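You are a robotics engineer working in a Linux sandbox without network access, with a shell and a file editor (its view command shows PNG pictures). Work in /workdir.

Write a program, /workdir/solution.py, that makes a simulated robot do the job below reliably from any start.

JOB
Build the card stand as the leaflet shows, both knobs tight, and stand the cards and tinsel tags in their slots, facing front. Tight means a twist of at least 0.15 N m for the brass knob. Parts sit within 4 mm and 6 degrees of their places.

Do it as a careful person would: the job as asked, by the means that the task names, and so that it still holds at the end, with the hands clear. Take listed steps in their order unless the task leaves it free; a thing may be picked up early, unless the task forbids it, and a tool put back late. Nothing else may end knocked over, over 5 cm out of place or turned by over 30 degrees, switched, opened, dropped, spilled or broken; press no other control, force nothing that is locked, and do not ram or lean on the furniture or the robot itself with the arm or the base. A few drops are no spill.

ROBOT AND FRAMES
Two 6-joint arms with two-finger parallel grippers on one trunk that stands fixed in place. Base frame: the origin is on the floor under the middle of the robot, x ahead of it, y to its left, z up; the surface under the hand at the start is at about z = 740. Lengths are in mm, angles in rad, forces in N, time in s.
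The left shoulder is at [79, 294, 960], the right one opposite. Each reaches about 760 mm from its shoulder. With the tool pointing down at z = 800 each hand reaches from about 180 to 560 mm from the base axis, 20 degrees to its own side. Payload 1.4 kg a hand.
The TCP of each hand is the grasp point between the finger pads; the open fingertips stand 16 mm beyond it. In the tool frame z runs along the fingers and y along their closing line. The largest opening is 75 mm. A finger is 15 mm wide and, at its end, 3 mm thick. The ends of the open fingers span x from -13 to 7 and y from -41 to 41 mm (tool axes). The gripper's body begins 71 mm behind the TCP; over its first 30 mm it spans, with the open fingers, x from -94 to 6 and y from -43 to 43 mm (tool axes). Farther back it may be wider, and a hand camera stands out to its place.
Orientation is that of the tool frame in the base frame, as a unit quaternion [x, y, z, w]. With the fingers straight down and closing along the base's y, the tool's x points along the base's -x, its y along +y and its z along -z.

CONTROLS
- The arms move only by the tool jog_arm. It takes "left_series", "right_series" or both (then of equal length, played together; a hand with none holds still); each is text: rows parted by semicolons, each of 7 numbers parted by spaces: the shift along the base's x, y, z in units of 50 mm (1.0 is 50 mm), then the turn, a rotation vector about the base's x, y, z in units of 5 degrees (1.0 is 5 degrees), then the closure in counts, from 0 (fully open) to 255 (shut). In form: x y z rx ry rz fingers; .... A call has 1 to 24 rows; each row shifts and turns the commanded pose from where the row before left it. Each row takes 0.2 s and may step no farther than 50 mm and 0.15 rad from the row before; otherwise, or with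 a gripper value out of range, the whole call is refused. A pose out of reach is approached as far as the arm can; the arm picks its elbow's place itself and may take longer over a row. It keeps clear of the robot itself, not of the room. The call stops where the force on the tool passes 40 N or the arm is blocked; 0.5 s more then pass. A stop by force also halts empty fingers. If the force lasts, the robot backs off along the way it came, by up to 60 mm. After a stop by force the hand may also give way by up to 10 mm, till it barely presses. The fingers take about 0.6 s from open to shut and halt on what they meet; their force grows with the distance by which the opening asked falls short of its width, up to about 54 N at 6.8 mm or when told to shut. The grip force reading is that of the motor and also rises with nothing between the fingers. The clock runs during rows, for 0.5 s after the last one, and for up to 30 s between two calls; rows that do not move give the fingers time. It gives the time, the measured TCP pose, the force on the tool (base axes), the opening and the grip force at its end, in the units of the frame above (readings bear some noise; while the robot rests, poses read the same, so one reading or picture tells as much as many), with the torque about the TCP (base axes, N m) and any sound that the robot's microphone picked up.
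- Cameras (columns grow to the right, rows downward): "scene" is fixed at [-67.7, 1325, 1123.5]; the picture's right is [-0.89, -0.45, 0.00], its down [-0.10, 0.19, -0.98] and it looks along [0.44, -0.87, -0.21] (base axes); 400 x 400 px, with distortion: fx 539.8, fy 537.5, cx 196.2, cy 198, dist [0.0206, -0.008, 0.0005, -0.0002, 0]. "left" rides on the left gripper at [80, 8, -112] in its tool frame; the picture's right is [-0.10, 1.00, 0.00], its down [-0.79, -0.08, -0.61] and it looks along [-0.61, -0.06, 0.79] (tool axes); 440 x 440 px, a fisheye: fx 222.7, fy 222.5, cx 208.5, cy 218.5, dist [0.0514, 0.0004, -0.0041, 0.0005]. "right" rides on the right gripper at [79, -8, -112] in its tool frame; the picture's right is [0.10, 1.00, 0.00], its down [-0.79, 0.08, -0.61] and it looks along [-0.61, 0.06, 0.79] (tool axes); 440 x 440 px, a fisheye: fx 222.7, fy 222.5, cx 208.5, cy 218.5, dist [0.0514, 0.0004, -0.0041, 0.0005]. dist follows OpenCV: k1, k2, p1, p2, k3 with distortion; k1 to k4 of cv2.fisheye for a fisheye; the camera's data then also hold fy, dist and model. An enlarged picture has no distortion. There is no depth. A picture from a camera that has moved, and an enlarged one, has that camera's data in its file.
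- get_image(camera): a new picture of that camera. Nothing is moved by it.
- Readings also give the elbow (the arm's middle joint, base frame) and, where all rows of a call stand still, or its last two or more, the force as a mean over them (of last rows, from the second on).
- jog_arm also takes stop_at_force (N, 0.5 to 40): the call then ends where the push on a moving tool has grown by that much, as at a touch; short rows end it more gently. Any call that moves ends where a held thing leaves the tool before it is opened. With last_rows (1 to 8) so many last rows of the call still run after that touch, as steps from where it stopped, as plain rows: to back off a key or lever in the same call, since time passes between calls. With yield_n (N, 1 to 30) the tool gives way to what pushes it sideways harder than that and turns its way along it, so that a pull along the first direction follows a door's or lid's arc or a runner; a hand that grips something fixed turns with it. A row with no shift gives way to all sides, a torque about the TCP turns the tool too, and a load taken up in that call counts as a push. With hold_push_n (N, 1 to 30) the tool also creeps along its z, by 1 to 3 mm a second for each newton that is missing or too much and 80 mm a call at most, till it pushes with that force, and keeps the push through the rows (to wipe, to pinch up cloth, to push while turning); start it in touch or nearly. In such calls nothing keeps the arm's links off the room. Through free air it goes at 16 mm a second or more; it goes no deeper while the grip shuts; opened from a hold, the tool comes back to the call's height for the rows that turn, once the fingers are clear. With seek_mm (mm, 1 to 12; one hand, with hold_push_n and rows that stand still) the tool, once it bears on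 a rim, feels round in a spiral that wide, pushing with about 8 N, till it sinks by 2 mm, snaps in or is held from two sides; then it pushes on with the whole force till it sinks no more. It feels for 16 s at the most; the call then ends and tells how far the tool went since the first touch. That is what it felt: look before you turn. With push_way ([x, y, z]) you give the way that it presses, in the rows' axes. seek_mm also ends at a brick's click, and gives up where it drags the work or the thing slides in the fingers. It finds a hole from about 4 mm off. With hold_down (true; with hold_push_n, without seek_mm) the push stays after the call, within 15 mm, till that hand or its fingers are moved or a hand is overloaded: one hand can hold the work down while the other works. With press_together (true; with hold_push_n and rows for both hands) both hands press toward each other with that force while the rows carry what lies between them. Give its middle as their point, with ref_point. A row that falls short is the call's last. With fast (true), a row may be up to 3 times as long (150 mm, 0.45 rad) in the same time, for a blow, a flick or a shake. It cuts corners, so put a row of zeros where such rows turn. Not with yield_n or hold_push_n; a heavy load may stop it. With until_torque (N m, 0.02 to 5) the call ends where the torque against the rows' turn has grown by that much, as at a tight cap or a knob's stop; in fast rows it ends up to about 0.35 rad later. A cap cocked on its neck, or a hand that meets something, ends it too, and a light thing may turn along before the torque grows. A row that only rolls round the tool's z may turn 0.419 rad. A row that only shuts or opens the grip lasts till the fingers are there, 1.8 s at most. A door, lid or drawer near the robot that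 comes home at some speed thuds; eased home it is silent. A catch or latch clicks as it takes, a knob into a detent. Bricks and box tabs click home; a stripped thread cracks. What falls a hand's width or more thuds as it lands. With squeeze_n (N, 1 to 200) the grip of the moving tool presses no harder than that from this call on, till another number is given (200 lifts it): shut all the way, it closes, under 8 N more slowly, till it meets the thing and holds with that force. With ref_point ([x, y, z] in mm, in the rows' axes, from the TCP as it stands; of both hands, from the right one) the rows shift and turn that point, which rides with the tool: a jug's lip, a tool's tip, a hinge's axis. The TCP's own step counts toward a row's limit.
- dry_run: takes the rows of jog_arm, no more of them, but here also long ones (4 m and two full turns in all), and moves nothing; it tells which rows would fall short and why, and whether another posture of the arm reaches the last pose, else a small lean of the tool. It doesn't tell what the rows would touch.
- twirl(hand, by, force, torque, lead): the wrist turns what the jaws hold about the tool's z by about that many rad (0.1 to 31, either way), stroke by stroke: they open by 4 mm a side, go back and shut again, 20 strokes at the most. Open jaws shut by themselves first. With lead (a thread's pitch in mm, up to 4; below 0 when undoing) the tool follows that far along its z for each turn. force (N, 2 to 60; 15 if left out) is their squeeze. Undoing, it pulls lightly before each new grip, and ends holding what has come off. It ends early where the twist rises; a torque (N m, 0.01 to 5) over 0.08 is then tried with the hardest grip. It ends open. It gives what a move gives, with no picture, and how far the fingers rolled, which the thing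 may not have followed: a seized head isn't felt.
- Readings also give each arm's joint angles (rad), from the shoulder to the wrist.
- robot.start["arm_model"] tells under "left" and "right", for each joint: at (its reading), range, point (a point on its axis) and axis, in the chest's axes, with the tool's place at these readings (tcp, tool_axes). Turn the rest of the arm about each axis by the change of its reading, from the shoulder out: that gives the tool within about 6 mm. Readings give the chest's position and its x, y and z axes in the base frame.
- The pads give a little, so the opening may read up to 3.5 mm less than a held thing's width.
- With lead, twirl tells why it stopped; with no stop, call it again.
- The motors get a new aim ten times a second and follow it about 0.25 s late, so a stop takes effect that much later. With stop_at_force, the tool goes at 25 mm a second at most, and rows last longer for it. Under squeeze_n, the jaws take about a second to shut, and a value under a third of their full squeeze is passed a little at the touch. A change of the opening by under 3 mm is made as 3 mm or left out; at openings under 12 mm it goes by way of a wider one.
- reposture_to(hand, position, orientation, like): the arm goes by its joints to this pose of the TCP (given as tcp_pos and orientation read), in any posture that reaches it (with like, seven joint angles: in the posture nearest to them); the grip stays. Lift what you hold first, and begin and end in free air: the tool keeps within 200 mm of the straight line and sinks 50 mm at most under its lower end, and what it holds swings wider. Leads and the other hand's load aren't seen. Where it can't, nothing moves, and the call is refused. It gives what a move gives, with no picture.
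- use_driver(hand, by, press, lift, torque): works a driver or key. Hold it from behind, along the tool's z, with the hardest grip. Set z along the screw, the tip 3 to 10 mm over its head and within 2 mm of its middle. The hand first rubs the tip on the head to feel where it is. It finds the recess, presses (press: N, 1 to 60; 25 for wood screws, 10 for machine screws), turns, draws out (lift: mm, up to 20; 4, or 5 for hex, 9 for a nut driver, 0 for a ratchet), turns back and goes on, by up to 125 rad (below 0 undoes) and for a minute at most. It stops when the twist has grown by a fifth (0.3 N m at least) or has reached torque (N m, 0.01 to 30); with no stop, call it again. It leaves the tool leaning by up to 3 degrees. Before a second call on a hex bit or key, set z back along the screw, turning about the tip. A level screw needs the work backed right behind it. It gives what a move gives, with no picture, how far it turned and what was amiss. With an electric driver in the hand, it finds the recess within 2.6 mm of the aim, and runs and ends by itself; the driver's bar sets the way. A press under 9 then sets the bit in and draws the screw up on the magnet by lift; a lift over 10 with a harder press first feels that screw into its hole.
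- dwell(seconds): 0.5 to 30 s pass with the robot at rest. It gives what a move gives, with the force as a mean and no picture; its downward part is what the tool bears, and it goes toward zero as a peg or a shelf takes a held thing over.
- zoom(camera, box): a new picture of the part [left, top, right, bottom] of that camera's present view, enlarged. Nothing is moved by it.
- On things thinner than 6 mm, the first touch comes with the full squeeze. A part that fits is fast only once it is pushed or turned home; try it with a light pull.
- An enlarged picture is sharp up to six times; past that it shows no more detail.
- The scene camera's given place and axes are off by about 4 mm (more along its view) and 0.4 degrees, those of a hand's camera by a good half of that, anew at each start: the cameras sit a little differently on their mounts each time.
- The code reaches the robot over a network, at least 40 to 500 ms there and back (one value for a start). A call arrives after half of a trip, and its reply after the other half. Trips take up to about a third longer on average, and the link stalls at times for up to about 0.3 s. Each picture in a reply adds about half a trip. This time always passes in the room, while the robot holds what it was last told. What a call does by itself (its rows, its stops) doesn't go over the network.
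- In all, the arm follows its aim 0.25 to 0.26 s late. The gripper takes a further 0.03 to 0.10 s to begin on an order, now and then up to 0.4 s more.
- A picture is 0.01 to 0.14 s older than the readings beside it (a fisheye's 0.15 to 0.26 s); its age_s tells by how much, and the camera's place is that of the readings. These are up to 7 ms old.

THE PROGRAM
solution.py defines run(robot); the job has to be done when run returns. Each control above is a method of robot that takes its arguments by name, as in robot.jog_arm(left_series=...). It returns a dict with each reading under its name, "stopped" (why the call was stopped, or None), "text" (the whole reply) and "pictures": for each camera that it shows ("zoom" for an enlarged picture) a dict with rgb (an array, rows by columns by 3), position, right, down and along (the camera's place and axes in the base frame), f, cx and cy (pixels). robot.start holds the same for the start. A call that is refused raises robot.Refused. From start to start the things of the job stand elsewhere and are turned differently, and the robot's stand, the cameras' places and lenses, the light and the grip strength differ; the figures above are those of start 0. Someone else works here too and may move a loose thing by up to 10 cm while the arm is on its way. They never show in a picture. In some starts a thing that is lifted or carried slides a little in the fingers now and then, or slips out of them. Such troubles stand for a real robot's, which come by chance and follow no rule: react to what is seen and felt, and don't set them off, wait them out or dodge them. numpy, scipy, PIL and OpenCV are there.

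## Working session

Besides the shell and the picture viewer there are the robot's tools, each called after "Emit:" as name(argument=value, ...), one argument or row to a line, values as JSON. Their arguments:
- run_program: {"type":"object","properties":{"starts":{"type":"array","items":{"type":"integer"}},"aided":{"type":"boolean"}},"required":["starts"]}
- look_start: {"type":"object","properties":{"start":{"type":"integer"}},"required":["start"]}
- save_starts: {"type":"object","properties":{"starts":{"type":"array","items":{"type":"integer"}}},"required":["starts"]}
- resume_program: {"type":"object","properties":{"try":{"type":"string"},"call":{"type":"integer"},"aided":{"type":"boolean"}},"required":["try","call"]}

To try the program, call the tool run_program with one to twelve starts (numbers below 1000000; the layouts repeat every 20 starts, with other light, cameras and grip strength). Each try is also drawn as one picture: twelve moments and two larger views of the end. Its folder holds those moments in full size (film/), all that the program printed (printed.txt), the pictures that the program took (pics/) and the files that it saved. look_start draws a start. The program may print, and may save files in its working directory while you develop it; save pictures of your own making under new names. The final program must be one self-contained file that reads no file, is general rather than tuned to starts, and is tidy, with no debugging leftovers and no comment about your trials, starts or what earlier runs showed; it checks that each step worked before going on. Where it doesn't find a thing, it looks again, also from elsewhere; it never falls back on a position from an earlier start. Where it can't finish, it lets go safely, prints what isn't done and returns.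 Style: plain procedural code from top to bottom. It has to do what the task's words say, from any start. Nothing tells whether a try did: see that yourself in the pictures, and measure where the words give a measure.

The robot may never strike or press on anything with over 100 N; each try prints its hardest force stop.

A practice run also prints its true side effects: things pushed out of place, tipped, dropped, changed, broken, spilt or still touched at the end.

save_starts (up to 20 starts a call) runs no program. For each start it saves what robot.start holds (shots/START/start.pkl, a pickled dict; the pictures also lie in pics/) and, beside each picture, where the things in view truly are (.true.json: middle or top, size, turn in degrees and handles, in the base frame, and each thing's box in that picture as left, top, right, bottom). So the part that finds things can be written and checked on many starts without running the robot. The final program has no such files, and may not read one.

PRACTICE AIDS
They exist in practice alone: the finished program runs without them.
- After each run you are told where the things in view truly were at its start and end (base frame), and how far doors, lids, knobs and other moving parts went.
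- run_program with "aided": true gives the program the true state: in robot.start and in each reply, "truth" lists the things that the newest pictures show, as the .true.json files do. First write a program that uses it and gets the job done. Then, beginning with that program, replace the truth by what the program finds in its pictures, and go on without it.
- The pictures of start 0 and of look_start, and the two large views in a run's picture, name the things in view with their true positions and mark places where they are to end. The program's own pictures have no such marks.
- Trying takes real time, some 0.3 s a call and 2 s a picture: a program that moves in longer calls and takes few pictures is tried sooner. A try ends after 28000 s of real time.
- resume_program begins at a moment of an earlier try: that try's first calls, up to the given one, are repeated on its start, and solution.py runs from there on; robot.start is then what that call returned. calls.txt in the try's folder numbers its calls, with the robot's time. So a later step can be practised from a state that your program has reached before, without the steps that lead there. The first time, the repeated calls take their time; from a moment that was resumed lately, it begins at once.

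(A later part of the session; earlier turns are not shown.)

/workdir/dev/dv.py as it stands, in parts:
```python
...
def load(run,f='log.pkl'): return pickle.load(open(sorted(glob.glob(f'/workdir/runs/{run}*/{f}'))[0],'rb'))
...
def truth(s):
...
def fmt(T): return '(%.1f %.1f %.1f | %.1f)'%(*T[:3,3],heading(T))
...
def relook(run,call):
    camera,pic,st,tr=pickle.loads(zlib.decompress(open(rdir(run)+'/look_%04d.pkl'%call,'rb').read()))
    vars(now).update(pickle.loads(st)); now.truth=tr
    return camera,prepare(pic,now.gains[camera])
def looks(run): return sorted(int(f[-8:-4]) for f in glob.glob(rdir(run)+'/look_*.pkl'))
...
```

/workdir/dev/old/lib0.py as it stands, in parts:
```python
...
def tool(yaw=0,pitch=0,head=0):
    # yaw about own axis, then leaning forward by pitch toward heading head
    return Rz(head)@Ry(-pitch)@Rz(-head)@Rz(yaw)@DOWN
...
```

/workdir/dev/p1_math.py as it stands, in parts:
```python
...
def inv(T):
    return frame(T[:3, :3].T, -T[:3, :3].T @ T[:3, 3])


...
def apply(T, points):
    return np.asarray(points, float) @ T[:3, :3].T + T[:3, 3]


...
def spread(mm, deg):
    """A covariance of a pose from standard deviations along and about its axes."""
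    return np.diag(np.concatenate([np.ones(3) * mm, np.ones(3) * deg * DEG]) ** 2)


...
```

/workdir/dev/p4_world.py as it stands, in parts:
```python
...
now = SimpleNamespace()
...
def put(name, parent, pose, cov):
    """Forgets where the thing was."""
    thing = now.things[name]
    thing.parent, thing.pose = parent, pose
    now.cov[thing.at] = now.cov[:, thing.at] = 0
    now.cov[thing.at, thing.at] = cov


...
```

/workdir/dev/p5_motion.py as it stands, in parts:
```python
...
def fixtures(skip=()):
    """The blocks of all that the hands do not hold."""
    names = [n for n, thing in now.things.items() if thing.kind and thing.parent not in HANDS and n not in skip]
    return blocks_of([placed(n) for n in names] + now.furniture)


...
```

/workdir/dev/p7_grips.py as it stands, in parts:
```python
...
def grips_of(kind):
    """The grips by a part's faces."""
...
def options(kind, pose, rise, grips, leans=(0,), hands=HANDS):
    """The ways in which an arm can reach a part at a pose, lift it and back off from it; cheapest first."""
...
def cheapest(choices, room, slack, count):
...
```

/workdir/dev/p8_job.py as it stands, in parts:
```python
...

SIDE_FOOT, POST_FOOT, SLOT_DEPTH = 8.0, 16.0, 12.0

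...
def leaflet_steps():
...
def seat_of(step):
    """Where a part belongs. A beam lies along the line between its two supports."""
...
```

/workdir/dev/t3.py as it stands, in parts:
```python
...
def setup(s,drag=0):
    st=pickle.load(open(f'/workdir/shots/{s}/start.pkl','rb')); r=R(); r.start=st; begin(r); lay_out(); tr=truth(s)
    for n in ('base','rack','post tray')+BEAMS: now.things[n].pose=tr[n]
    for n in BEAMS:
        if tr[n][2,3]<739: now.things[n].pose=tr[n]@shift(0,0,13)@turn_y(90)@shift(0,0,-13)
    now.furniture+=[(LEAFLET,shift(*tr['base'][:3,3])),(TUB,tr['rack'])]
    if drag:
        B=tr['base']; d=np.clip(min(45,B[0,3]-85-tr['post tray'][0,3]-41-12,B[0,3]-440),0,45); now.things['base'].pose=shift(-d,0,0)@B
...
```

```bash
cd /workdir/dev; cat harness.py mk.py dv.py lk.py t3.py x1.py x2.py
```

```text
# ================================================================ development harness
import pickle, base64, zlib, time, traceback
np.set_printoptions(precision=1, suppress=True, linewidth=170)
DEV = SimpleNamespace(calls=0, pics=0, shot=0, truth=None, log=[], t0=time.time())
TRUE_NAMES = {"stand base": "base", "stepped side": "side", "top bar": "bar", "tinsel tag": "tag"}


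class Spy:
    def __init__(self, robot):
        self.robot, self.start, self.Refused = robot, robot.start, robot.Refused

    def __getattr__(self, name):
        def call(**kw):
            r = getattr(self.robot, name)(**kw)
            DEV.calls += 1
            DEV.pics += name in ("zoom", "get_image")
            if r.get("truth") and name in ("zoom", "get_image"):
                DEV.truth = r["truth"]
            if r.get("stopped"):
                say("STOPPED", r["stopped"])
            DEV.log.append((DEV.calls, name, kw, {k: v for k, v in r.items() if k != "pictures"}))
            return r
        return call


def say(*a):
    print("%4d" % DEV.calls, *a)


def pretty(step):
    return "[%5.1f %5.1f %5.1f |%5.1f %5.1f %5.1f]" % tuple(step / [1, 1, 1, DEG, DEG, DEG])


def freeze():
    d = {k: v for k, v in vars(now).items() if k not in ("robot", "lenses")}
    d["reply"] = {k: v for k, v in now.reply.items() if k not in ("pictures", "truth")}
    d["lenses"] = {c: dict({k: v for k, v in l.items() if k not in ("rgb", "image")}, image=np.zeros((l["image"].shape[0], 1))) for c, l in now.lenses.items()}
    return pickle.dumps(d)


def checkpoint(label):
    open("state_%04d.pkl" % DEV.calls, "wb").write(freeze())
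    say("==", label, "t=%.0f real=%.0f pics=%d" % (now.reply["time_s"], time.time() - DEV.t0, DEV.pics))


_measure, _take_picture = measure, take_picture


def take_picture(camera, *a, **k):
    pic = _take_picture(camera, *a, **k)
    pic["call"] = DEV.calls
    open("look_%04d.pkl" % DEV.calls, "wb").write(zlib.compress(pickle.dumps((camera, {k: v for k, v in pic.items() if k != "image"}, freeze(), DEV.truth)), 1))
    return pic


def measure(camera, pic, name, *a, **k):
    fit = _measure(camera, pic, name, *a, **k)
    if VERBOSE or not fit.good:
        say("   %s %-11s m%.2f w%4.1f c%.2f %s %s" % (camera[0], name, fit.matched, fit.weight, fit.colour, pretty(fit.step), "" if fit.good else "BAD"))
    return fit


def traced(name, show=lambda *a: ""):
    inner = globals()[name]

    def outer(*a, **k):
        if name in CHECKPOINTS:
            checkpoint(name + " " + str(show(*a)))
        else:
            say(" ", name, show(*a))
        return inner(*a, **k)
    globals()[name] = outer


CHECKPOINTS = ("do_step", "insert", "screw_on")
traced("do_step", lambda s, *a: s.name)
traced("insert", lambda h, s, *a: h + " " + s.name)
traced("hand_over", lambda h, *a: h)
traced("close_on", lambda h, n, g, *a: "%s %s pad %s z %s" % (h, n, (g.pose @ PAD)[:3, 3], g.pose[:3, 2].round(2)))
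_run = run


def run(robot):
    spy = Spy(robot)
    try:
        if STATE:
            vars(now).update(pickle.loads(zlib.decompress(base64.b64decode(STATE))))
            now.robot, DEV.calls = spy, FIRST_CALL
            experiment()
        elif FRESH:
            begin(spy)
            experiment()
        else:
            _run(spy)
    except Exception:
        print(traceback.format_exc()[-900:])
    checkpoint("end")
    pickle.dump(DEV.log, open("log.pkl", "wb"))
"""python3 mk.py [final] | [exp.py [RUN CALL]] [-q]"""
import sys,glob,base64,zlib
args=[a for a in sys.argv[1:] if a!='-q']
src=''.join(open(f).read() for f in sorted(glob.glob('/workdir/dev/p[1-9]_*.py')))
if args[:1]!=['final']:
    state,call=None,0
    if len(args)>2:
        call=int(args[2]); f=sorted(glob.glob(f'/workdir/runs/{args[1]}*/state_{call:04d}.pkl'))[0]
        state=base64.b64encode(zlib.compress(open(f,'rb').read())).decode()
    src+=open('/workdir/dev/harness.py').read()+f'\nSTATE={state!r}\nFIRST_CALL={call}\nFRESH={len(args)==1}\nVERBOSE={"-q" not in sys.argv}\n'
    if args: src+=open('/workdir/dev/'+args[0]).read()
compile(src,'solution.py','exec')
open('/workdir/solution.py','w').write(src); print(len(src.splitlines()),'lines')
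import glob,pickle,time,json,sys
for _f in sorted(glob.glob('/workdir/dev/p[1-9]_*.py')): exec(compile(open(_f).read(),_f,'exec'))
from PIL import Image
np.set_printoptions(precision=2,suppress=True,linewidth=170)
def load(run,f='log.pkl'): return pickle.load(open(sorted(glob.glob(f'/workdir/runs/{run}*/{f}'))[0],'rb'))
def overlay(pic,scene,groups,up,k=2):
    im=cv2.resize(pic['rgb'],None,fx=k,fy=k,interpolation=cv2.INTER_CUBIC)
    for w in groups:
        f=edge_samples(pic,scene,w,up,spread(.01,.01))
        if not f: continue
        tot,_=edge_match(f,np.zeros(len(f['uv'])),0.8)
        for uv,t in zip(f['uv'],tot):
            cv2.circle(im,tuple(np.round(((uv+.5)*k-.5)*8).astype(int)),7,(0,255,0) if t>.08 else (255,0,255),-1,cv2.LINE_AA,3)
    return im
def sheet(ims,cols,path='/workdir/pics/a.png',rot=True):
    h=max(i.shape[0] for i in ims); w=max(i.shape[1] for i in ims)
    W=np.zeros((h*((len(ims)+cols-1)//cols),w*cols,3),np.uint8)
    for n,i in enumerate(ims): W[n//cols*h:n//cols*h+i.shape[0],n%cols*w:n%cols*w+i.shape[1]]=i[::-1,::-1] if rot else i
    Image.fromarray(W).save(path)
def ray(pic,C,u,v,rot=True):
    if rot: u,v=439-u,439-v
    x=(u+.5-pic['cx'])/pic['f']; y=(v+.5-pic['cy'])/pic.get('fy',pic['f'])
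    if pic.get('model')=='fisheye':
        r=np.hypot(x,y); t=r; k=pic['dist']
        for _ in range(9): t=r/(1+k[0]*t**2+k[1]*t**4+k[2]*t**6+k[3]*t**8)
        x,y=x/r*np.tan(t),y/r*np.tan(t)
    W=inv(C); return W[:3,3],W[:3,:3]@unit(np.array([x,y,1]))
def onplane(r,ax,val): o,d=r; return (o+d*(val-o[ax])/d[ax]).round(1)
def truth(s):
    seen={}
    for c in ['scene','left','right']:
        for t in json.load(open(f'/workdir/shots/{s%20}/pics/000_{c}.true.json'))['things']: seen[(t['name'],tuple(t['centre']))]=t
    T=list(seen.values()); g=lambda n:sorted([t for t in T if t['name']==n],key=lambda t:t['centre'][0])
    b=g('stand base')[0]; sd=g('stepped side')[0]; po=g('post')
    o=dict(base=shift(*b['centre'][:2],740)@turn_z(b['yaw']+90),rack=shift(*sd['centre'][:2],740)@turn_z(sd['yaw']+90))
    a,c=np.array(po[0]['centre']),np.array(po[1]['centre']); m=(a+c)/2
    o['post tray']=shift(m[0],m[1],740)@turn_z(np.arctan2(*(c-a)[1::-1])/DEG); o['all']=T
    for n,k in(('red rail',)*2,('green rail',)*2,('blue rail',)*2,('top bar','bar')):
        t=g(n)[0]; o[k]=shift(*t['centre'])@turn_z(t['yaw']-90)@shift(0,0,-10 if k=='bar' else -13)
    return o
def fmt(T): return '(%.1f %.1f %.1f | %.1f)'%(*T[:3,3],heading(T))
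import zlib
def say(*a): print(*a)
def pretty(step): return "[%5.1f %5.1f %5.1f |%5.1f %5.1f %5.1f]" % tuple(step / [1, 1, 1, DEG, DEG, DEG])
def rdir(run): return sorted(glob.glob(f'/workdir/runs/{run}*'))[0]
def thaw(run,call): vars(now).update(pickle.load(open(rdir(run)+'/state_%04d.pkl'%call,'rb')))
def relook(run,call):
    camera,pic,st,tr=pickle.loads(zlib.decompress(open(rdir(run)+'/look_%04d.pkl'%call,'rb').read()))
    vars(now).update(pickle.loads(st)); now.truth=tr
    return camera,prepare(pic,now.gains[camera])
def looks(run): return sorted(int(f[-8:-4]) for f in glob.glob(rdir(run)+'/look_*.pkl'))
def drawn(camera,pic,names,k=1.5):
    all_names,scene,up=view_from(pose_of(camera+' camera'))
    im=overlay(pic,scene,[[all_names.index(n)] for n in names],up,k)
    return im if camera=='scene' else im[::-1,::-1].copy()
def who(hand,q,opening,load=None):
    links=arm_links(hand,q,opening); out=[]
    items=[(n,placed(n)) for n,t in now.things.items() if t.kind and t.parent not in HANDS]+list(zip(('table','trunk','leaflet','tub'),now.furniture))
    parts=[('%s%d'%(n,i),b[None]) for n,l in zip(('hand','wrist','fore','upper'),links[:3]) for i,b in enumerate(blocks_of([l]))]
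    if load: parts+=[('load',blocks_of([(load[0],links[0][1]@load[1])]))]
    out=[(round(gap(b,blocks_of([it])),1),p,n) for p,b in parts for n,it in items]
    return sorted(out)[:4]
"""lk.py RUN COLS call:name,name ... ; refits and draws"""
exec(open('/workdir/dev/dv.py').read())
ims=[]
for a in sys.argv[3:]:
    c,_,names=a.partition(':'); names=[n.replace('_',' ') for n in names.split(',') if n]
    camera,pic=relook(sys.argv[1],int(c))
    for n in names:
        f=measure(camera,pic,n); print(c,camera,n,'m%.2f w%.1f c%.2f'%(f.matched,f.weight,f.colour),pretty(f.step),'sd',pretty(np.sqrt(np.diag(relation(n,camera+' camera')[2]))))
    im=drawn(camera,pic,names,float(__import__("os").environ.get("K",1.25))); cv2.putText(im,c+camera[0],(4,16),0,.55,(255,255,0),1); ims.append(im)
sheet(ims,int(sys.argv[2]),rot=False)
exec(open('dv.py').read())
class R: pass
def setup(s,drag=0):
    st=pickle.load(open(f'/workdir/shots/{s}/start.pkl','rb')); r=R(); r.start=st; begin(r); lay_out(); tr=truth(s)
    for n in ('base','rack','post tray')+BEAMS: now.things[n].pose=tr[n]
    for n in BEAMS:
        if tr[n][2,3]<739: now.things[n].pose=tr[n]@shift(0,0,13)@turn_y(90)@shift(0,0,-13)
    now.furniture+=[(LEAFLET,shift(*tr['base'][:3,3])),(TUB,tr['rack'])]
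    if drag:
        B=tr['base']; d=np.clip(min(45,B[0,3]-85-tr['post tray'][0,3]-41-12,B[0,3]-440),0,45); now.things['base'].pose=shift(-d,0,0)@B
def fake(hand,T):
    q=joints_for(hand,T)[0]; now.reply=dict(now.reply); now.reply[hand+'_tcp_pos']=T[:3,3]; now.reply[hand+'_orientation']=Rotation.from_matrix(T[:3,:3]).as_quat(); now.reply[hand+'_joint angles']=np.insert(q,2,0)
if __name__=='__main__':
  for s in map(int,sys.argv[2:]):
    setup(s,int(sys.argv[1])); out=f'{s}:'; t0=time.time()
    for step in leaflet_steps():
        n=step.name; kind=now.things[n].kind
        places=options(kind,seat_of(step),step.depth+25,grips_of(kind))
        try:
            p=choose_pick(n,places); hand=p.hand; d=f'{hand[0]}{p.full:.0f}'+(f'a{p.lean}' if p.lean else '')
            put(n,hand,inv(p.grip.pose),spread(1,1)); now.arms[hand].held=n; now.arms[hand].width=p.grip.width; fake(hand,shift(0,0,40)@p.tool)
            for _ in range(3):
                room=fixtures(); here=cheapest(options(kind,seat_of(step),step.depth+25,[present_grip(hand)],hands=[hand]),room,12,20)
                if here and here[0].full<cheapest(places,room,12,10)[0].full+HANDOVER_COST+3: break
                ps=choose_handover(hand,places)
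                if ps is None or (here and here[0].full<ps[0]+HANDOVER_COST): break
                now.arms[hand].held=None; hand=other(hand); put(n,hand,inv(ps[1].pose),spread(1,1)); now.arms[hand].held=n; now.arms[hand].width=ps[1].width; d+='H'
            d+=f'>{here[0].full:.0f}/{np.degrees(np.arccos(-here[0].tool[2,2])):.0f}' if here else '>X'
            now.arms[hand].held=None
        except Trouble: d='NOPLACE' if not cheapest(places,fixtures([n]),12,1) else 'NOPICK'
        put(n,None,seat_of(step),spread(1,1)); out+=f' {n[0]}{n[-1] if n[-1].isdigit() else ""}={d}'
    print(out,'%.0fs'%(time.time()-t0),flush=True)
def experiment():
    lay_out(); survey()
    steps=leaflet_steps()
    for k in (1,0,2,3,4,5,6,7): do_step(steps[k])
def experiment():
    for arm in now.arms.values(): arm.going=getattr(arm,'going',np.zeros(6))
    steps=leaflet_steps()
    for k in (1,0,2,3,4): do_step(steps[k])
```

```bash
cd /workdir; grep -n "" runs/018*/printed.txt | sed -n 60,215p | cut -c1-170
```

```text
60:  99      settle [  0.3  -0.2   0.3 |  0.1  -0.3   0.3] [-2.9 -6.9 -4.5 -8.4 -6.8 -5.4]
61: 100      glide  [ -0.3  -1.0  15.8 | -0.2  -0.1  -0.2] [16.2 15.3] [-0.9, 1.1, 7.5]
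62: 105    l red rail    m0.40 w40.7 c0.32 [ -1.1   0.1   1.9 |  0.5  -2.0   0.7] BAD
63: 106    r side 0      m0.00 w 0.0 c0.50 [  0.0   0.0   0.0 |  0.0   0.0   0.0] BAD
64: 106    r red rail    m0.38 w14.4 c0.38 [ -0.1   1.5   0.0 |  1.6  -2.3  -0.8] BAD
65: 106    placed [ -8.1   5.6  27.6 |  2.5   2.0   0.2]
66: 106 == do_step green rail t=256 real=371 pics=32
67: 110   close_on left green rail pad [ 0.   0.  14.1] z [ 0.  0. -1.]
68: 111      settle [ -3.4  -0.6   2.8 |  0.1  -0.4   0.3] [ -6.3 -16.    0.3   0.5  -2.1  -4.3]
69: 112      settle [ -1.1   1.1   0.3 | -0.0  -0.0   0.0] [ -5.8 -18.4   3.9  -0.4  -2.1  -3.5]
70: 114 == insert left green rail t=279 real=390 pics=34
71: 116    l side 0      m0.15 w10.0 c0.32 [  0.5   0.4   0.2 |  0.0  -0.0   0.0] BAD
72: 116    l side 1      m0.25 w 1.0 c0.50 [  0.0  -0.0  -0.0 | -0.0  -0.0   0.0] BAD
73: 117    r side 0      m0.00 w 0.0 c0.50 [  0.0   0.0   0.0 |  0.0   0.0   0.0] BAD
74: 118      settle [  0.1   2.0   4.4 |  0.1   0.1   0.0] [ -2.  -11.    8.7 -14.3  -1.9   0. ]
75: 119      settle [  2.6  -3.0   1.9 | -0.4  -0.7   0.0] [-4.3 -8.6 13.6 -7.8 -2.9 -2.7]
76: 120    l side 0      m0.32 w11.0 c0.36 [ -0.0  -0.4   0.3 | -0.0   0.2  -0.1] BAD
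77: 120    l side 1      m0.67 w 1.5 c0.50 [  0.0   0.5   0.1 | -0.0  -0.0  -0.0] BAD
78: 121    r side 0      m0.00 w 0.0 c0.50 [  0.0   0.0   0.0 |  0.0   0.0   0.0] BAD
79: 122      settle [  0.2   0.9  -1.3 |  0.2   0.1  -0.0] [ -3.6 -10.2  13.3  -7.5  -3.6  -1.7]
80: 123      settle [ -0.6   1.6  -2.1 |  0.3   0.1  -0.0] [ -3.2 -12.1   7.4  -4.1  -7.2  -0.7]
81: 124      settle [  0.1  -0.6   0.4 | -0.1   0.2  -0.0] [ -3.  -13.6  10.8  -6.9  -5.8  -0.3]
82: 125      glide  [  0.0  -0.2   3.4 |  0.2  -0.2   0.0] [2.9 3.9] [1.6, -1.4, -0.6]
83: 126      glide  [  0.1   1.8   1.2 |  0.6  -0.3   0.0] [-0.1  2.5] [1.2, -1.5, 3.3]
84: 131    r side 0      m0.00 w 0.0 c0.50 [  0.0   0.0   0.0 |  0.0   0.0   0.0] BAD
85: 131    placed [ -0.5   0.9   0.4 |  0.2   0.0   0.1]
86: 131 == do_step blue rail t=316 real=452 pics=40
87: 135   close_on left blue rail pad [ 0.   0.  14.1] z [ 0.  -0.3 -1. ]
88: 136      settle [  2.3  -1.4   1.0 |  0.4   0.3   0.1] [ -3.2 -16.4   7.2  -6.7   0.6   2.2]
89: 137      settle [ -0.7  -0.2   0.7 | -0.2  -0.2  -0.6] [ -4.1 -17.1   6.6  -3.3  -1.3  -3.8]
90: 139 == insert left blue rail t=337 real=471 pics=42
91: 141    l side 1      m0.83 w 2.1 c0.16 [ -0.2   0.1   0.4 |  0.0   0.1   0.0] BAD
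92: 142    r side 0      m0.00 w 0.0 c0.50 [  0.0   0.0   0.0 |  0.0   0.0   0.0] BAD
93: 143      settle [  2.6   0.0   1.2 | -0.2  -0.3  -0.0] [ -0.9 -18.3  12.8  -2.6   0.   -0.3]
94: 144    l side 1      m0.00 w 0.0 c0.13 [  0.0   0.0   0.0 |  0.0   0.0   0.0] BAD
95: 145    r side 0      m0.00 w 0.0 c0.50 [  0.0   0.0   0.0 |  0.0   0.0   0.0] BAD
96: 146      settle [ -1.5   1.5   1.1 | -0.0   0.1  -0.0] [ -0.  -14.2   8.5  -3.    0.6   0.6]
97: 147      settle [ -0.8   0.1   0.6 |  0.0  -0.0   0.1] [ -0.5 -12.4   6.8  -3.1   0.1  -0.5]
98: 148      settle [ -0.5  -0.9   1.5 | -0.1  -0.2   0.0] [-1.7 -9.9  5.7 -2.4  0.1 -1.8]
99: 149      settle [  2.7   0.5   3.6 | -0.2  -0.4  -0.1] [ 1.9 -8.  16.  -8.4  0.2  3.7]
100: 150      glide  [  1.0  -1.2   7.7 | -0.1  -0.4  -0.1] [8.  7.4] [0.5, -0.5, -0.4]
101: 152      settle [ -2.0  -1.0  -2.6 |  0.2   0.3   0.3] [ -2.6 -11.2  11.4  -5.2  -1.9  -5.5]
102: 153    l side 1      m1.00 w 2.0 c0.33 [ -1.0   0.6   1.0 |  0.1  -0.0   0.2] BAD
103: 154    r side 0      m0.00 w 0.0 c0.50 [  0.0   0.0   0.0 |  0.0   0.0   0.0] BAD
104: 155      settle [ -0.1   1.4  -1.1 | -0.1   0.1  -0.4] [ -0.8 -10.4   8.1  -3.9  -0.2  -0.7]
105: 156      settle [  2.7  -0.0   3.2 | -0.1  -0.2   0.0] [  2.  -13.6  25.2 -14.6   0.1   1.8]
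106: 157      settle [ -0.1   0.3  -2.4 | -0.1   0.1  -0.0] [  2.8 -14.4  21.7 -10.9   1.4   2.6]
107: 158      settle [ -1.6   1.4  -3.2 |  0.1   0.4   0.1] [  5.  -16.2  12.7  -7.1   4.1   2.9]
108: 159      glide  [  0.9   0.0   0.8 | -0.2  -0.0   0.1] [1.1 0.5] [-2.1, 0.1, 0.1]
109: 160      glide  [  0.7  -1.0  -0.7 | -0.1  -0.1  -0.0] [-0.6 -0.8] [-2.5, 1.7, 3.3]
110: 165    r side 0      m0.00 w 0.0 c0.50 [  0.0   0.0   0.0 |  0.0   0.0   0.0] BAD
111: 165    placed [ -0.1  -0.0  -0.8 | -0.2  -0.0   0.2]
112: 165 == do_step post 0 t=397 real=557 pics=50
113: 167   close_on left post 0 pad [ 0.  7. 80.] z [ 0. -1.  0.]
114: 168      settle [  2.7  -1.3   0.8 | -0.1   0.2   0.1] [  5.7 -12.9   1.5  -0.3  -0.2   5.4]
115: 169      settle [ -0.1   0.7  -1.1 | -0.0   0.2   0.0] [  5.6 -12.3   3.8  -3.9  -1.5   5.7]
116: 171   hand_over left
117: 175   close_on right post 0 pad [  0.   0. 150.] z [ 0.   1.  -0.3]
118: 176      settle [  3.2   1.6  -1.6 | -0.0   0.3   0.5] [-1.3 -9.  12.   0.   2.2 -3.8]
119: 177      settle [  1.6   0.2  -0.8 | -0.0   0.1  -0.2] [ 0.7 -9.4 10.2  0.7  4.2 -1. ]
120: 180 == insert right post 0 t=439 real=597 pics=53
121: 184    r base        m0.00 w 0.0 c0.50 [  0.0   0.0   0.0 |  0.0   0.0   0.0] BAD
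122: 184    r post 0      m0.33 w 2.1 c0.70 [ -0.4   3.0  -0.0 |  0.8   0.1   0.1] BAD
123: 186      settle [  1.2   3.4   0.9 |  0.2  -0.4   0.3] [ -1.9 -21.7  13.6  -5.5   5.9   2.6]
124: 189      settle [ -0.2   0.6   0.7 |  0.2   0.1  -0.0] [ -1.7 -21.6  13.4  -3.4   6.6   0.3]
125: 190      glide  [  0.8   0.1  30.0 |  0.2  -0.1   0.2] [30. 30.] [0.5, 0.0, 1.2]
126: 191      glide  [  0.5   1.0   6.1 |  0.1  -0.1   0.1] [6.1 6.2] [-3.0, -3.0, 3.3]
127: 196    placed [  0.7   0.8  10.1 |  0.2   0.1  -1.2]
128: 196 == do_step post 1 t=477 real=652 pics=59
129: 199   close_on right post 1 pad [  0.   5. 110.] z [ 0. -1. -0.]
130: 200      settle [  0.9  -0.3  -1.9 |  0.3   0.3   0.0] [ -2.1 -20.2  14.   -6.8   3.8  -0.2]
131: 202   hand_over right
132: 207   close_on left post 1 pad [  0.   0. 150.] z [ 0.   0.7 -0.7]
133:): do_step(steps[k])
134:                                ~~~~~~~^^^^^^^^^^
135:  File "solution.py", line 1706, in outer
136:    return inner(*a, **k)
137:  File "solution.py", line 1621, in do_step
138:    hand = hand_over(hand, *passing[1:])
139:  File "solution.py", line 1706, in outer
140:    return inner(*a, **k)
141:  File "solution.py", line 1504, in hand_over
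142:    close_on(taker, name, grip)
143:    ~~~~~~~~^^^^^^^^^^^^^^^^^^^
144:  File "solution.py", line 1706, in outer
145:    return inner(*a, **k)
146:  File "solution.py", line 1449, in close_on
147:    settle(hand, goal, PAD, goal[:3, 2], (2, 2, 2), 3, straight(hand, goal, goal @ grip.back))
148:    ~~~~~~^^^^^^^^^^^^^^^^^^^^^^^^^^^^^^^^^^^^^^^^^^^^^^^^^^^^^^^^^^^^^^^^^^^^^^^^^^^^^^^^^^^^
149:  File "solution.py", line 967, in settle
150:    play(hand, aims)
151:    ~~~~^^^^^^^^^^^^
152:  File "solution.py", line 947, in play
153:    raise Trouble(stopped)
154:<run_path>.Trouble: the left arm fell short
155:
156: 209 == end t=523 real=703 pics=62
```

```bash
cd /workdir; sed -n 1,60p runs/018*/printed.txt | cut -c1-150; cd dev; python3 -c "
exec(open('dv.py').read())
print(looks('018'))"
```

```text
   8 == do_step side 1 t=14 real=13 pics=4
  10   close_on right side 1 pad [ 0. -8. 56.] z [ 0.  -0.3 -1. ]
  11      settle [  0.2   3.2  -1.9 | -0.6  -0.1   0.2] [ 1.2 -6.5 -5.3  1.6 -2.1 -4.1]
  12      settle [ -0.1  -0.2   0.3 |  0.2   0.1  -0.1] [ 1.9 -7.8 -4.4  0.7 -1.6 -2.9]
  14 == insert right side 1 t=31 real=25 pics=5
  19      settle [ -1.0  -1.6  -0.5 | -0.0   0.2   0.0] [ -6.9 -10.5  -0.9  -0.7  -2.7  -1.3]
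  22      glide  [  1.0 -52.3   6.1 |  4.1   0.2   0.3] [ 6.1 14.8] [-2.2, -1.7, 0.3]
  23      glide  [  1.0 -61.8   6.1 | -0.1   0.4   0.2] [6.1 5.9] [1.0, 0.6, -0.9]
  24      glide  [  1.4   0.2  -0.1 | -0.2   0.2   0.4] [ 0.1 -0.4] [0.4, 0.1, 1.9]
  29    placed [  1.7  -0.3   0.7 | -0.0  -0.4   0.4]
  29 == do_step side 0 t=64 real=73 pics=11
  31   close_on right side 0 pad [  0. -46.  60.] z [ 0.   0.5 -0.9]
  32      settle [ -0.5   1.8   0.0 | -0.5  -0.1   0.0] [-6.8 -9.7 -1.5  3.2 -0.1 -2.8]
  34   hand_over right
  38   close_on left side 0 pad [ 0. -8. 56.] z [ 0.  -0.7 -0.7]
  39      settle [  2.5  -0.1  -0.5 |  0.1   0.0  -0.0] [-0.7 -9.3  3.7  3.6  5.7  1.6]
  40      settle [  0.1   1.6  -0.1 | -0.1   0.0  -0.2] [ 0.4 -9.5  5.6  2.2  5.6  0.4]
  43 == insert left side 0 t=100 real=109 pics=14
  48      settle [ -2.4  -6.7   2.9 | -1.1   0.2   0.1] [-1.8 -9.9 -4.3 10.1  1.2 -0.2]
  49      settle [  0.4   1.2  -0.4 |  0.1  -0.1  -0.1] [-2.4 -9.6 -5.7 10.1  1.   0.7]
  52      settle [ -0.3  -2.0   1.4 | -0.2   0.1  -0.1] [-1.6 -8.6 -3.4  9.3  2.1  2. ]
  53      settle [ -0.7  -4.2   2.0 | -0.6   0.3   0.3] [ 0.8 -7.1  2.2 13.1  0.4 -0.2]
  54      settle [  0.9   1.5   0.3 |  0.0  -0.2  -0.1] [ 0.2 -4.3 -0.5 12.6 -0.4  1.3]
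  55      glide  [  0.5  57.5   9.6 | -3.4  -0.3  -0.0] [16.8  9.6] [-0.7, -0.4, 1.0]
  56      glide  [  1.0  59.5  10.9 | -0.2  -0.2   0.3] [11.4 10.9] [-1.5, 0.6, -0.3]
  57      glide  [  1.6  -0.9   0.8 | -0.1   0.0   0.3] [0.9 0.7] [0.2, 0.3, 0.7]
  62    placed [  1.7   0.2  -0.1 |  0.1  -1.1   0.7]
  62 == do_step red rail t=146 real=180 pics=20
  66   close_on left red rail pad [ 0.   0.  14.1] z [ 0.  0. -1.]
  67      settle [  3.9  -2.1   2.3 |  0.6   1.2   0.2] [ -0.9 -15.1   4.6  -3.7   4.1   4.3]
  68      settle [  0.0   0.1  -0.5 | -0.2  -0.2  -0.2] [ -1.1 -13.2   2.6  -1.8   3.    2.1]
  70 == insert left red rail t=167 real=198 pics=22
  73    l side 1      m0.00 w 3.4 c0.45 [  0.0  -0.0   0.0 | -0.0  -0.0   0.0] BAD
  74    r side 0      m0.00 w 0.0 c0.50 [  0.0   0.0   0.0 |  0.0   0.0   0.0] BAD
  74    r red rail    m0.08 w14.4 c0.25 [  0.3  -0.2   0.2 | -0.4   0.1   0.1] BAD
  75      settle [ -3.2   1.1  -2.9 |  0.2   0.6   0.1] [ -1.9 -17.4  -3.7  -0.9   7.2  -0.2]
  76    l side 0      m0.00 w 5.5 c0.34 [  0.1  -0.2  -0.0 | -0.0   0.0  -0.0] BAD
  77    r side 0      m0.00 w 0.0 c0.50 [  0.0   0.0   0.0 |  0.0   0.0   0.0] BAD
  77    r red rail    m0.29 w16.7 c0.34 [ -1.3  -0.1  -1.3 |  0.7   0.1  -0.1] BAD
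  78      settle [  0.1   2.5   1.8 |  0.6   0.0   0.2] [ -0.4 -15.9  -0.6 -11.9  -0.2  -1.4]
  79      settle [ -0.7   1.8   1.5 |  0.2   0.1   0.0] [  0.4 -13.3  -1.9 -14.9  -0.8  -0.7]
  80      settle [ -0.3   1.3   1.6 |  0.0  -0.1   0.2] [  1.4  -9.9  -4.  -15.9  -1.3  -1.3]
  81      settle [ -0.1  -0.1   1.6 | -0.1   0.0   0.0] [  1.5  -8.3  -3.1 -18.3  -0.7  -1.2]
  82      glide  [  0.2   3.5  10.1 |  0.9  -0.5  -0.2] [ 8.2 12. ] [1.0, -0.5, 4.2]
  84      settle [  0.9  -1.1  -2.4 | -0.1  -0.4  -0.2] [ -0.5 -11.4  -8.   -4.2  -3.   -0.5]
  86    r side 0      m0.00 w 0.0 c0.50 [  0.0   0.0   0.0 |  0.0   0.0   0.0] BAD
  86    r red rail    m0.25 w16.6 c0.33 [ -0.7  -0.3  -1.9 |  1.6   0.0  -0.1] BAD
  87      settle [ -0.1  -1.1  -0.3 | -0.2  -0.0  -0.1] [ -1.2 -11.4  -8.3  -2.6  -2.   -0.6]
  88      settle [ -1.1  -0.3   0.7 |  0.1   0.2  -0.1] [ -2.1 -11.   -7.3  -5.5  -1.2  -1. ]
  89      settle [ -0.1   1.2   0.3 |  0.2   0.0  -0.1] [ -1.7 -10.6  -7.8  -6.9  -2.4   0. ]
  90      settle [ -0.1   0.6   1.4 |  0.2   0.2  -0.1] [ -1.4 -10.8  -4.7 -12.4  -2.7   0.9]
  91      glide  [ -0.3   3.0   8.4 |  1.1  -0.2  -0.6] [ 6.2 10.6] [-0.5, 0.1, 3.4]
  93      settle [  1.5   1.2  -1.6 |  0.1  -0.3  -0.1] [  0.1 -11.6  -7.2  -7.6  -4.7   2.8]
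  94    l side 0      m0.22 w 3.9 c0.25 [ -0.8  -0.3  -0.4 |  0.0   0.1  -0.0] BAD
  95    r side 0      m0.00 w 0.0 c0.50 [  0.0   0.0   0.0 |  0.0   0.0   0.0] BAD
  95    r red rail    m0.17 w16.6 c0.33 [ -0.4   0.0  -0.4 |  0.6   0.1  -0.0] BAD
  96      settle [ -0.1  -0.9   0.7 | -0.1  -0.2   0.0] [-1.2 -9.8 -8.3 -6.2 -5.2  1.5]
  97      settle [  0.1  -0.9   1.4 | -0.0  -0.1   0.2] [-2.1 -8.7 -6.8 -7.7 -5.7 -0.9]
  98      settle [  0.7  -1.2   1.8 | -0.3  -0.0   0.2] [-1.8 -7.4 -4.2 -9.6 -4.2 -2.2]
  99      settle [  0.3  -0.2   0.3 |  0.1  -0.3   0.3] [-2.9 -6.9 -4.5 -8.4 -6.8 -5.4]
[2, 4, 6, 8, 10, 17, 18, 20, 21, 28, 29, 31, 37, 38, 46, 47, 50, 51, 61, 62, 64, 66, 73, 74, 76, 77, 85, 86, 94, 95, 105, 106, 108, 110, 116, 117, 120, 121, 130, 131, 133, 135, 141, 142, 144, 145, 153, 154, 164, 165, 167, 174, 175, 184, 185, 187, 188, 195, 196, 199, 206, 207]
```

```bash
cd /workdir/dev; K=1 python3 lk.py 018 3 64:base,red_rail 66:red_rail 73:side_0,side_1,red_rail 74:side_1,red_rail 116:side_0,green_rail 117:side_1,green_rail
```

```text
64 left base m0.88 w27.6 c0.86 [  0.1   0.8  -2.8 |  0.5   0.1   0.0] sd [  0.9   1.1   0.6 |  0.1   0.2   0.2]
64 left red rail m0.73 w54.7 c0.66 [  2.2  -1.4  -1.9 | -0.3  -0.3   0.0] sd [  0.7   1.0   1.1 |  0.6   1.1   0.3]
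66 left red rail m0.77 w58.6 c0.66 [  3.0  -1.4  -0.9 | -0.9  -1.5  -0.5] sd [  0.3   0.9   1.6 |  0.5   0.7   0.1]
73 left side 0 m0.46 w7.2 c0.25 [ -1.2   0.6  -0.5 |  0.0   0.2  -0.2] sd [  0.7   0.7   1.2 |  0.3   0.6   0.4]
73 left side 1 m0.00 w3.4 c0.45 [  0.0  -0.0   0.0 | -0.0  -0.0   0.0] sd [  0.9   1.2   1.3 |  0.3   0.4   0.4]
73 left red rail m0.83 w37.9 c0.50 [  0.2   1.5   3.3 |  0.5   0.0   0.0] sd [  0.4   0.6   1.0 |  0.8   0.7   0.2]
74 right side 1 m0.63 w21.9 c0.45 [ -2.6   0.2  -2.4 |  0.3   0.2  -0.4] sd [  1.0   0.7   0.7 |  0.2   0.4   0.3]
74 right red rail m0.08 w14.4 c0.25 [  0.3  -0.2   0.2 | -0.4   0.1   0.1] sd [  1.2   1.3   1.7 |  0.9   0.7   0.3]
116 left side 0 m0.15 w10.0 c0.32 [  0.5   0.4   0.2 |  0.0  -0.0   0.0] sd [  1.0   1.0   1.1 |  0.3   0.5   0.4]
116 left green rail m0.95 w34.8 c0.48 [ -0.1   1.3   2.6 |  0.6  -0.1   0.1] sd [  0.4   1.0   1.1 |  0.8   0.7   0.2]
117 right side 1 m0.64 w18.2 c0.42 [ -0.0   0.0  -0.0 |  0.0   0.1  -0.1] sd [  0.7   0.5   0.5 |  0.2   0.3   0.2]
117 right green rail m1.00 w8.4 c0.80 [ -0.7   0.7  -0.4 |  0.1  -0.2  -0.1] sd [  0.9   1.1   1.2 |  0.5   0.7   0.3]
```

View /workdir/pics/a.png

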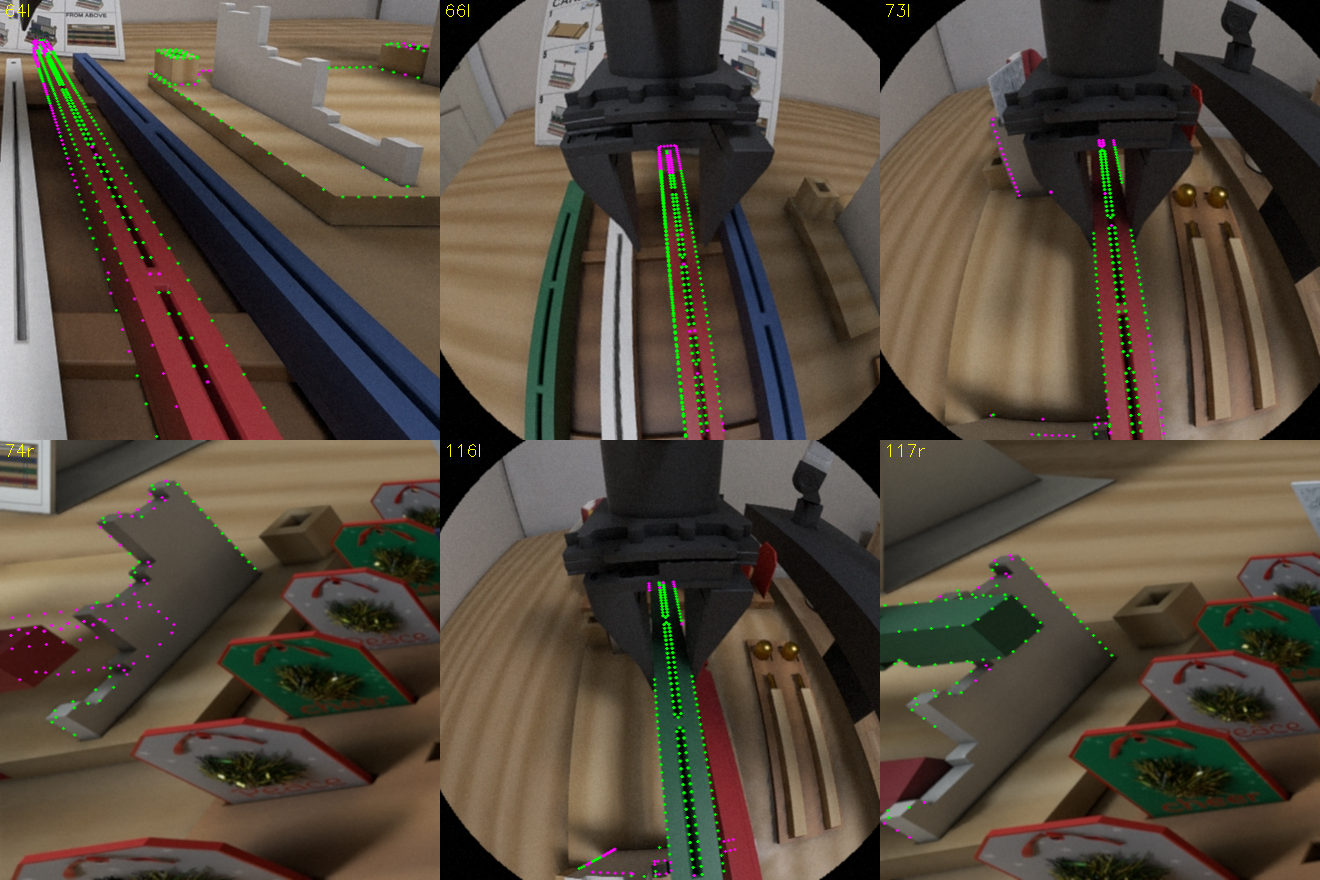

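```bash
cd /workdir/dev; cat > /tmp/z.py <<'E'
exec(open('dv.py').read())
log=load('018')
for c,n,kw,r in log:
    if n=='zoom':
        cam,pic=relook('018',c); L=now.lenses[cam]; b=kw['box']; k=440/(b[2]-b[0])
        print(c,cam,b,'f %.1f cx %.1f cy %.1f'%(pic['f'],pic['cx'],pic['cy']),'| linear: %.1f %.1f %.1f'%(L['f']*k,(L['cx']-b[0])*k,(L['cy']-b[1])*k), pic['rgb'].shape)
E
python3 /tmp/z.py | head -24
```

```text
10 right [92, 41, 333, 282] f 295.1 cx 210.7 cy 335.8 | linear: 406.6 212.7 324.1 (440, 440, 3)
18 left [186, 74, 324, 212] f 561.6 cx 70.0 cy 456.1 | linear: 710.1 71.7 460.7 (440, 440, 3)
21 left [184, 79, 322, 217] f 573.8 cx 75.1 cy 443.6 | linear: 710.1 78.1 444.8 (440, 440, 3)
28 right [96, 66, 338, 308] f 313.8 cx 200.8 cy 286.9 | linear: 404.9 204.5 277.3 (440, 440, 3)
29 left [185, 79, 323, 217] f 572.6 cx 72.0 cy 443.6 | linear: 710.1 74.9 444.8 (440, 440, 3)
31 right [132, 39, 299, 206] f 438.5 cx 199.8 cy 464.5 | linear: 586.8 201.6 472.9 (440, 440, 3)
37 right [118, 58, 321, 261] f 379.0 cx 192.2 cy 357.1 | linear: 482.7 196.2 347.9 (440, 440, 3)
38 left [113, 57, 307, 251] f 399.7 cx 215.9 cy 372.4 | linear: 505.1 216.6 366.3 (440, 440, 3)
47 right [77, 79, 213, 215] f 560.8 cx 424.6 cy 448.6 | linear: 720.5 425.4 451.3 (440, 440, 3)
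51 right [79, 85, 213, 219] f 582.8 cx 426.0 cy 438.5 | linear: 731.3 425.2 438.4 (440, 440, 3)
61 left [75, 35, 322, 282] f 279.9 cx 242.4 cy 340.9 | linear: 396.7 237.8 326.9 (440, 440, 3)
62 right [77, 87, 211, 221] f 583.6 cx 432.5 cy 432.6 | linear: 731.3 431.8 431.8 (440, 440, 3)
64 left [8, 0, 214, 206] f 201.9 cx 432.8 cy 432.8 | linear: 475.7 428.3 466.7 (440, 440, 3)
74 right [360, 100, 440, 180] f 450.0 cx -357.0 cy 469.3 | linear: 1224.8 -833.2 651.8 (440, 440, 3)
77 right [360, 99, 440, 179] f 447.9 cx -355.7 cy 471.7 | linear: 1224.8 -833.2 657.2 (440, 440, 3)
86 right [360, 99, 440, 179] f 447.9 cx -355.7 cy 471.7 | linear: 1224.8 -833.2 657.2 (440, 440, 3)
95 right [360, 99, 440, 179] f 447.9 cx -355.7 cy 471.7 | linear: 1224.8 -833.2 657.2 (440, 440, 3)
106 right [360, 99, 440, 179] f 447.9 cx -355.7 cy 471.7 | linear: 1224.8 -833.2 657.2 (440, 440, 3)
108 left [88, 1, 266, 179] f 318.0 cx 298.6 cy 497.1 | linear: 550.5 297.9 537.6 (440, 440, 3)
117 right [360, 126, 440, 206] f 498.7 cx -392.0 cy 402.2 | linear: 1224.8 -833.2 508.8 (440, 440, 3)
121 right [360, 126, 440, 206] f 498.7 cx -392.0 cy 402.2 | linear: 1224.8 -833.2 508.8 (440, 440, 3)
131 right [360, 126, 440, 206] f 498.7 cx -392.0 cy 402.2 | linear: 1224.8 -833.2 508.8 (440, 440, 3)
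133 left [27, 0, 275, 248] f 170.6 cx 365.7 cy 365.7 | linear: 395.1 322.0 387.7 (440, 440, 3)
142 right [360, 156, 440, 236] f 547.1 cx -430.4 cy 305.7 | linear: 1224.8 -833.2 343.8 (440, 440, 3)
```

```bash
cd /workdir/dev; cat > /tmp/z.py <<'E'
exec(open('dv.py').read())
for s in range(20):
    t=truth(s); B=t['base']; P=inv(B)@t['post tray']; R=inv(B)@t['rack']
    cs=apply(P,[(41,-162,0),(41,106,0)])
    rc=apply(R,[(-35,168,0),(305,168,0)])
    bl=inv(B)@t['blue rail']
    print(s,'base',fmt(B),'tray gap %.0f %.0f'%tuple(-85-cs[:,0]),'y %.0f..%.0f'%tuple(cs[:,1]),'rack',fmt(t['rack']),'edge y %.0f %.0f'%tuple(rc[:,1]),'blue',fmt(bl))
E
python3 /tmp/z.py
```

```text
0 base (522.0 12.0 740.0 | -9.0) tray gap 55 91 y -170..95 rack (323.0 -377.0 740.0 | -3.0) edge y -252 -216 blue (-184.9 42.6 20.0 | 178.0)
1 base (553.0 -62.0 740.0 | -3.0) tray gap 63 71 y -99..169 rack (394.0 -438.0 740.0 | -1.0) edge y -217 -205 blue (-25.1 192.9 -2.0 | -91.0)
2 base (552.0 -75.0 740.0 | -3.0) tray gap 28 67 y -83..183 rack (393.0 -438.0 740.0 | 0.0) edge y -205 -187 blue (-36.5 275.5 17.0 | -76.0)
3 base (578.0 101.0 740.0 | 9.0) tray gap 115 61 y -102..161 rack (393.0 -288.0 740.0 | 0.0) edge y -184 -237 blue (32.5 256.1 17.0 | -98.0)
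4 base (547.0 47.0 740.0 | 2.0) tray gap 57 35 y -88..179 rack (347.0 -341.0 740.0 | 1.0) edge y -212 -218 blue (-85.2 254.1 17.0 | -95.0)
5 base (424.0 97.0 740.0 | 1.0) tray gap 64 29 y -132..134 rack (232.0 -286.0 740.0 | -1.0) edge y -210 -222 blue (-53.5 257.0 17.0 | -89.0)
6 base (545.0 36.0 740.0 | 4.0) tray gap 108 35 y -81..177 rack (325.0 -337.0 740.0 | -2.0) edge y -186 -222 blue (-35.9 261.1 17.0 | -84.0)
7 base (507.0 15.0 740.0 | -8.0) tray gap 29 72 y -163..102 rack (356.0 -386.0 740.0 | -1.0) edge y -256 -214 blue (-78.7 222.2 17.0 | -83.0)
8 base (506.0 44.0 740.0 | -7.0) tray gap 52 66 y -124..144 rack (354.0 -331.0 740.0 | -2.0) edge y -226 -197 blue (-81.5 244.9 17.0 | -88.0)
9 base (436.0 119.0 740.0 | 4.0) tray gap 94 64 y -108..158 rack (243.0 -280.0 740.0 | 0.0) edge y -215 -238 blue (-42.0 231.5 17.0 | -94.0)
10 base (532.0 -2.0 740.0 | 9.0) tray gap 59 60 y -78..190 rack (322.0 -385.0 740.0 | -2.0) edge y -174 -239 blue (-15.4 260.6 17.0 | -89.0)
11 base (539.0 119.0 740.0 | -10.0) tray gap 36 118 y -155..100 rack (349.0 -282.0 740.0 | -2.0) edge y -266 -219 blue (-99.7 213.9 17.0 | -80.0)
12 base (484.0 24.0 740.0 | 3.0) tray gap 91 22 y -136..123 rack (304.0 -377.0 740.0 | -2.0) edge y -221 -250 blue (-44.3 225.6 17.0 | -93.0)
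13 base (428.0 97.0 740.0 | -2.0) tray gap 56 47 y -117..151 rack (250.0 -283.0 740.0 | -3.0) edge y -217 -223 blue (-67.3 236.8 17.0 | -89.0)
14 base (596.0 -41.0 740.0 | -3.0) tray gap 53 91 y -107..158 rack (393.0 -436.0 740.0 | 1.0) edge y -240 -216 blue (-67.5 237.8 17.0 | -85.0)
15 base (546.0 135.0 740.0 | 6.0) tray gap 78 26 y -69..194 rack (350.0 -232.0 740.0 | -2.0) edge y -173 -221 blue (-40.2 267.7 17.0 | -96.0)
16 base (478.0 71.0 740.0 | 4.0) tray gap 90 72 y -141..126 rack (298.0 -334.0 740.0 | -1.0) edge y -221 -251 blue (-44.0 230.6 17.0 | -95.0)
17 base (519.0 -41.0 740.0 | -13.0) tray gap 28 100 y -151..107 rack (343.0 -437.0 740.0 | 0.0) edge y -270 -193 blue (-93.5 222.7 17.0 | -77.0)
18 base (437.0 104.0 740.0 | 2.0) tray gap 72 62 y -128..140 rack (238.0 -275.0 740.0 | -4.0) edge y -201 -237 blue (-51.4 245.9 17.0 | -89.0)
19 base (407.0 -16.0 740.0 | -5.0) tray gap 61 66 y -128..140 rack (261.0 -392.0 740.0 | 2.0) edge y -225 -183 blue (-58.9 248.8 17.0 | -94.0)
```

```bash
cd /workdir/dev; sed -i 's/SIDE_FOOT, POST_FOOT, SLOT_DEPTH = 8.0, 16.0, 12.0/SIDE_FOOT, POST_FOOT, SLOT_DEPTH = 8.0, 26.0, 12.0/' p7_grips.py; cat > t6.py <<'E'
exec(open('t3.py').read().split("if __name__")[0])
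for s,x in [(14,596),(14,560),(14,540),(14,520),(14,500),(3,540),(3,520),(3,500),(15,500),(17,500)]:
    setup(s); B=now.things['base'].pose; B[0,3]=x; out=f'{s} x={x}:'
    for step in leaflet_steps():
        n=step.name; kind=now.things[n].kind
        places=options(kind,seat_of(step),step.depth+25,grips_of(kind))
        c=cheapest(places,fixtures([n]),12,10)
        out+=f' {n[0]}{n[-1] if n[-1].isdigit() else ""}='+('%s%.0f/%.0f'%(c[0].hand[0],c[0].full,np.degrees(np.arccos(-c[0].tool[2,2]))) if c else 'X')
        put(n,None,seat_of(step),spread(1,1))
    print(out,flush=True)
E
time python3 t6.py
```

```text
14 x=596: s0=l0/30 s1=r0/30 r=r0/30 g=r7/45 b=X p0=l2/60 p1=r1/45 b=r1/90 k0=l1/75 k1=r1/60 w=X n=X y=X t0=X t3=X t5=r4/60 t1=l0/45 t2=l4/60 t4=r2/15 t6=r0/30
14 x=560: s0=l0/30 s1=r0/15 r=r0/30 g=r2/30 b=r7/45 p0=l2/60 p1=r1/45 b=l1/90 k0=l1/75 k1=r1/45 w=X n=X y=X t0=l3/60 t3=X t5=r2/45 t1=l0/30 t2=r2/30 t4=r1/30 t6=r0/15
14 x=540: s0=l0/30 s1=r0/15 r=r0/15 g=r0/30 b=r3/45 p0=l1/45 p1=r1/45 b=l1/90 k0=l1/45 k1=r1/45 w=X n=X y=r7/60 t0=l2/45 t3=X t5=r2/45 t1=l0/30 t2=l1/30 t4=r1/15 t6=r0/15
14 x=520: s0=l0/15 s1=r0/15 r=r0/15 g=r0/30 b=r2/15 p0=l1/45 p1=r1/30 b=l1/90 k0=l1/45 k1=r1/45 w=X n=l5/60 y=r5/60 t0=l2/45 t3=r5/30 t5=r2/45 t1=l0/15 t2=r1/30 t4=r1/15 t6=r0/15
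14 x=500: s0=l0/15 s1=r0/15 r=r0/0 g=r0/15 b=r1/30 p0=l1/45 p1=r1/30 b=l1/90 k0=l1/45 k1=r1/30 w=X n=l4/60 y=r4/60 t0=l2/45 t3=r3/30 t5=r2/45 t1=l0/15 t2=r1/15 t4=r1/15 t6=r0/0
3 x=540: s0=l0/15 s1=r0/30 r=l0/0 g=l0/30 b=l2/15 p0=l1/30 p1=r2/60 b=l1/90 k0=l1/45 k1=l1/60 w=X n=l6/60 y=X t0=l2/45 t3=l4/30 t5=r5/60 t1=l0/15 t2=l1/15 t4=l1/30 t6=r0/30
3 x=520: s0=l0/15 s1=r0/30 r=l0/0 g=l0/15 b=l0/30 p0=l1/30 p1=r2/60 b=l1/90 k0=l1/30 k1=r1/60 w=X n=l5/45 y=X t0=l2/15 t3=l3/30 t5=r3/45 t1=l0/0 t2=l1/15 t4=l1/15 t6=r0/30
3 x=500: s0=l0/15 s1=l0/30 r=l0/0 g=l0/15 b=l0/30 p0=l1/45 p1=r1/45 b=l1/90 k0=l1/30 k1=r1/45 w=X n=l4/45 y=X t0=l1/15 t3=l3/15 t5=r2/45 t1=l0/0 t2=l0/0 t4=l1/15 t6=r0/30
15 x=500: s0=l0/15 s1=l0/30 r=l0/0 g=l0/0 b=l0/30 p0=l1/30 p1=l2/60 b=l1/90 k0=l1/30 k1=r1/60 w=r6/90 n=X y=r4/75 t0=l2/15 t3=l2/15 t5=r3/60 t1=l0/0 t2=l0/0 t4=l1/15 t6=r0/30
17 x=500: s0=l0/15 s1=r0/15 r=l0/15 g=r0/15 b=r0/30 p0=l1/45 p1=r0/30 b=l1/90 k0=l1/45 k1=r1/30 w=r3/60 n=X y=r2/30 t0=X t3=r3/30 t5=r1/15 t1=l0/15 t2=l1/30 t4=r1/15 t6=r0/0
real	0m20.538s
user	0m20.402s
sys	0m0.130s
```

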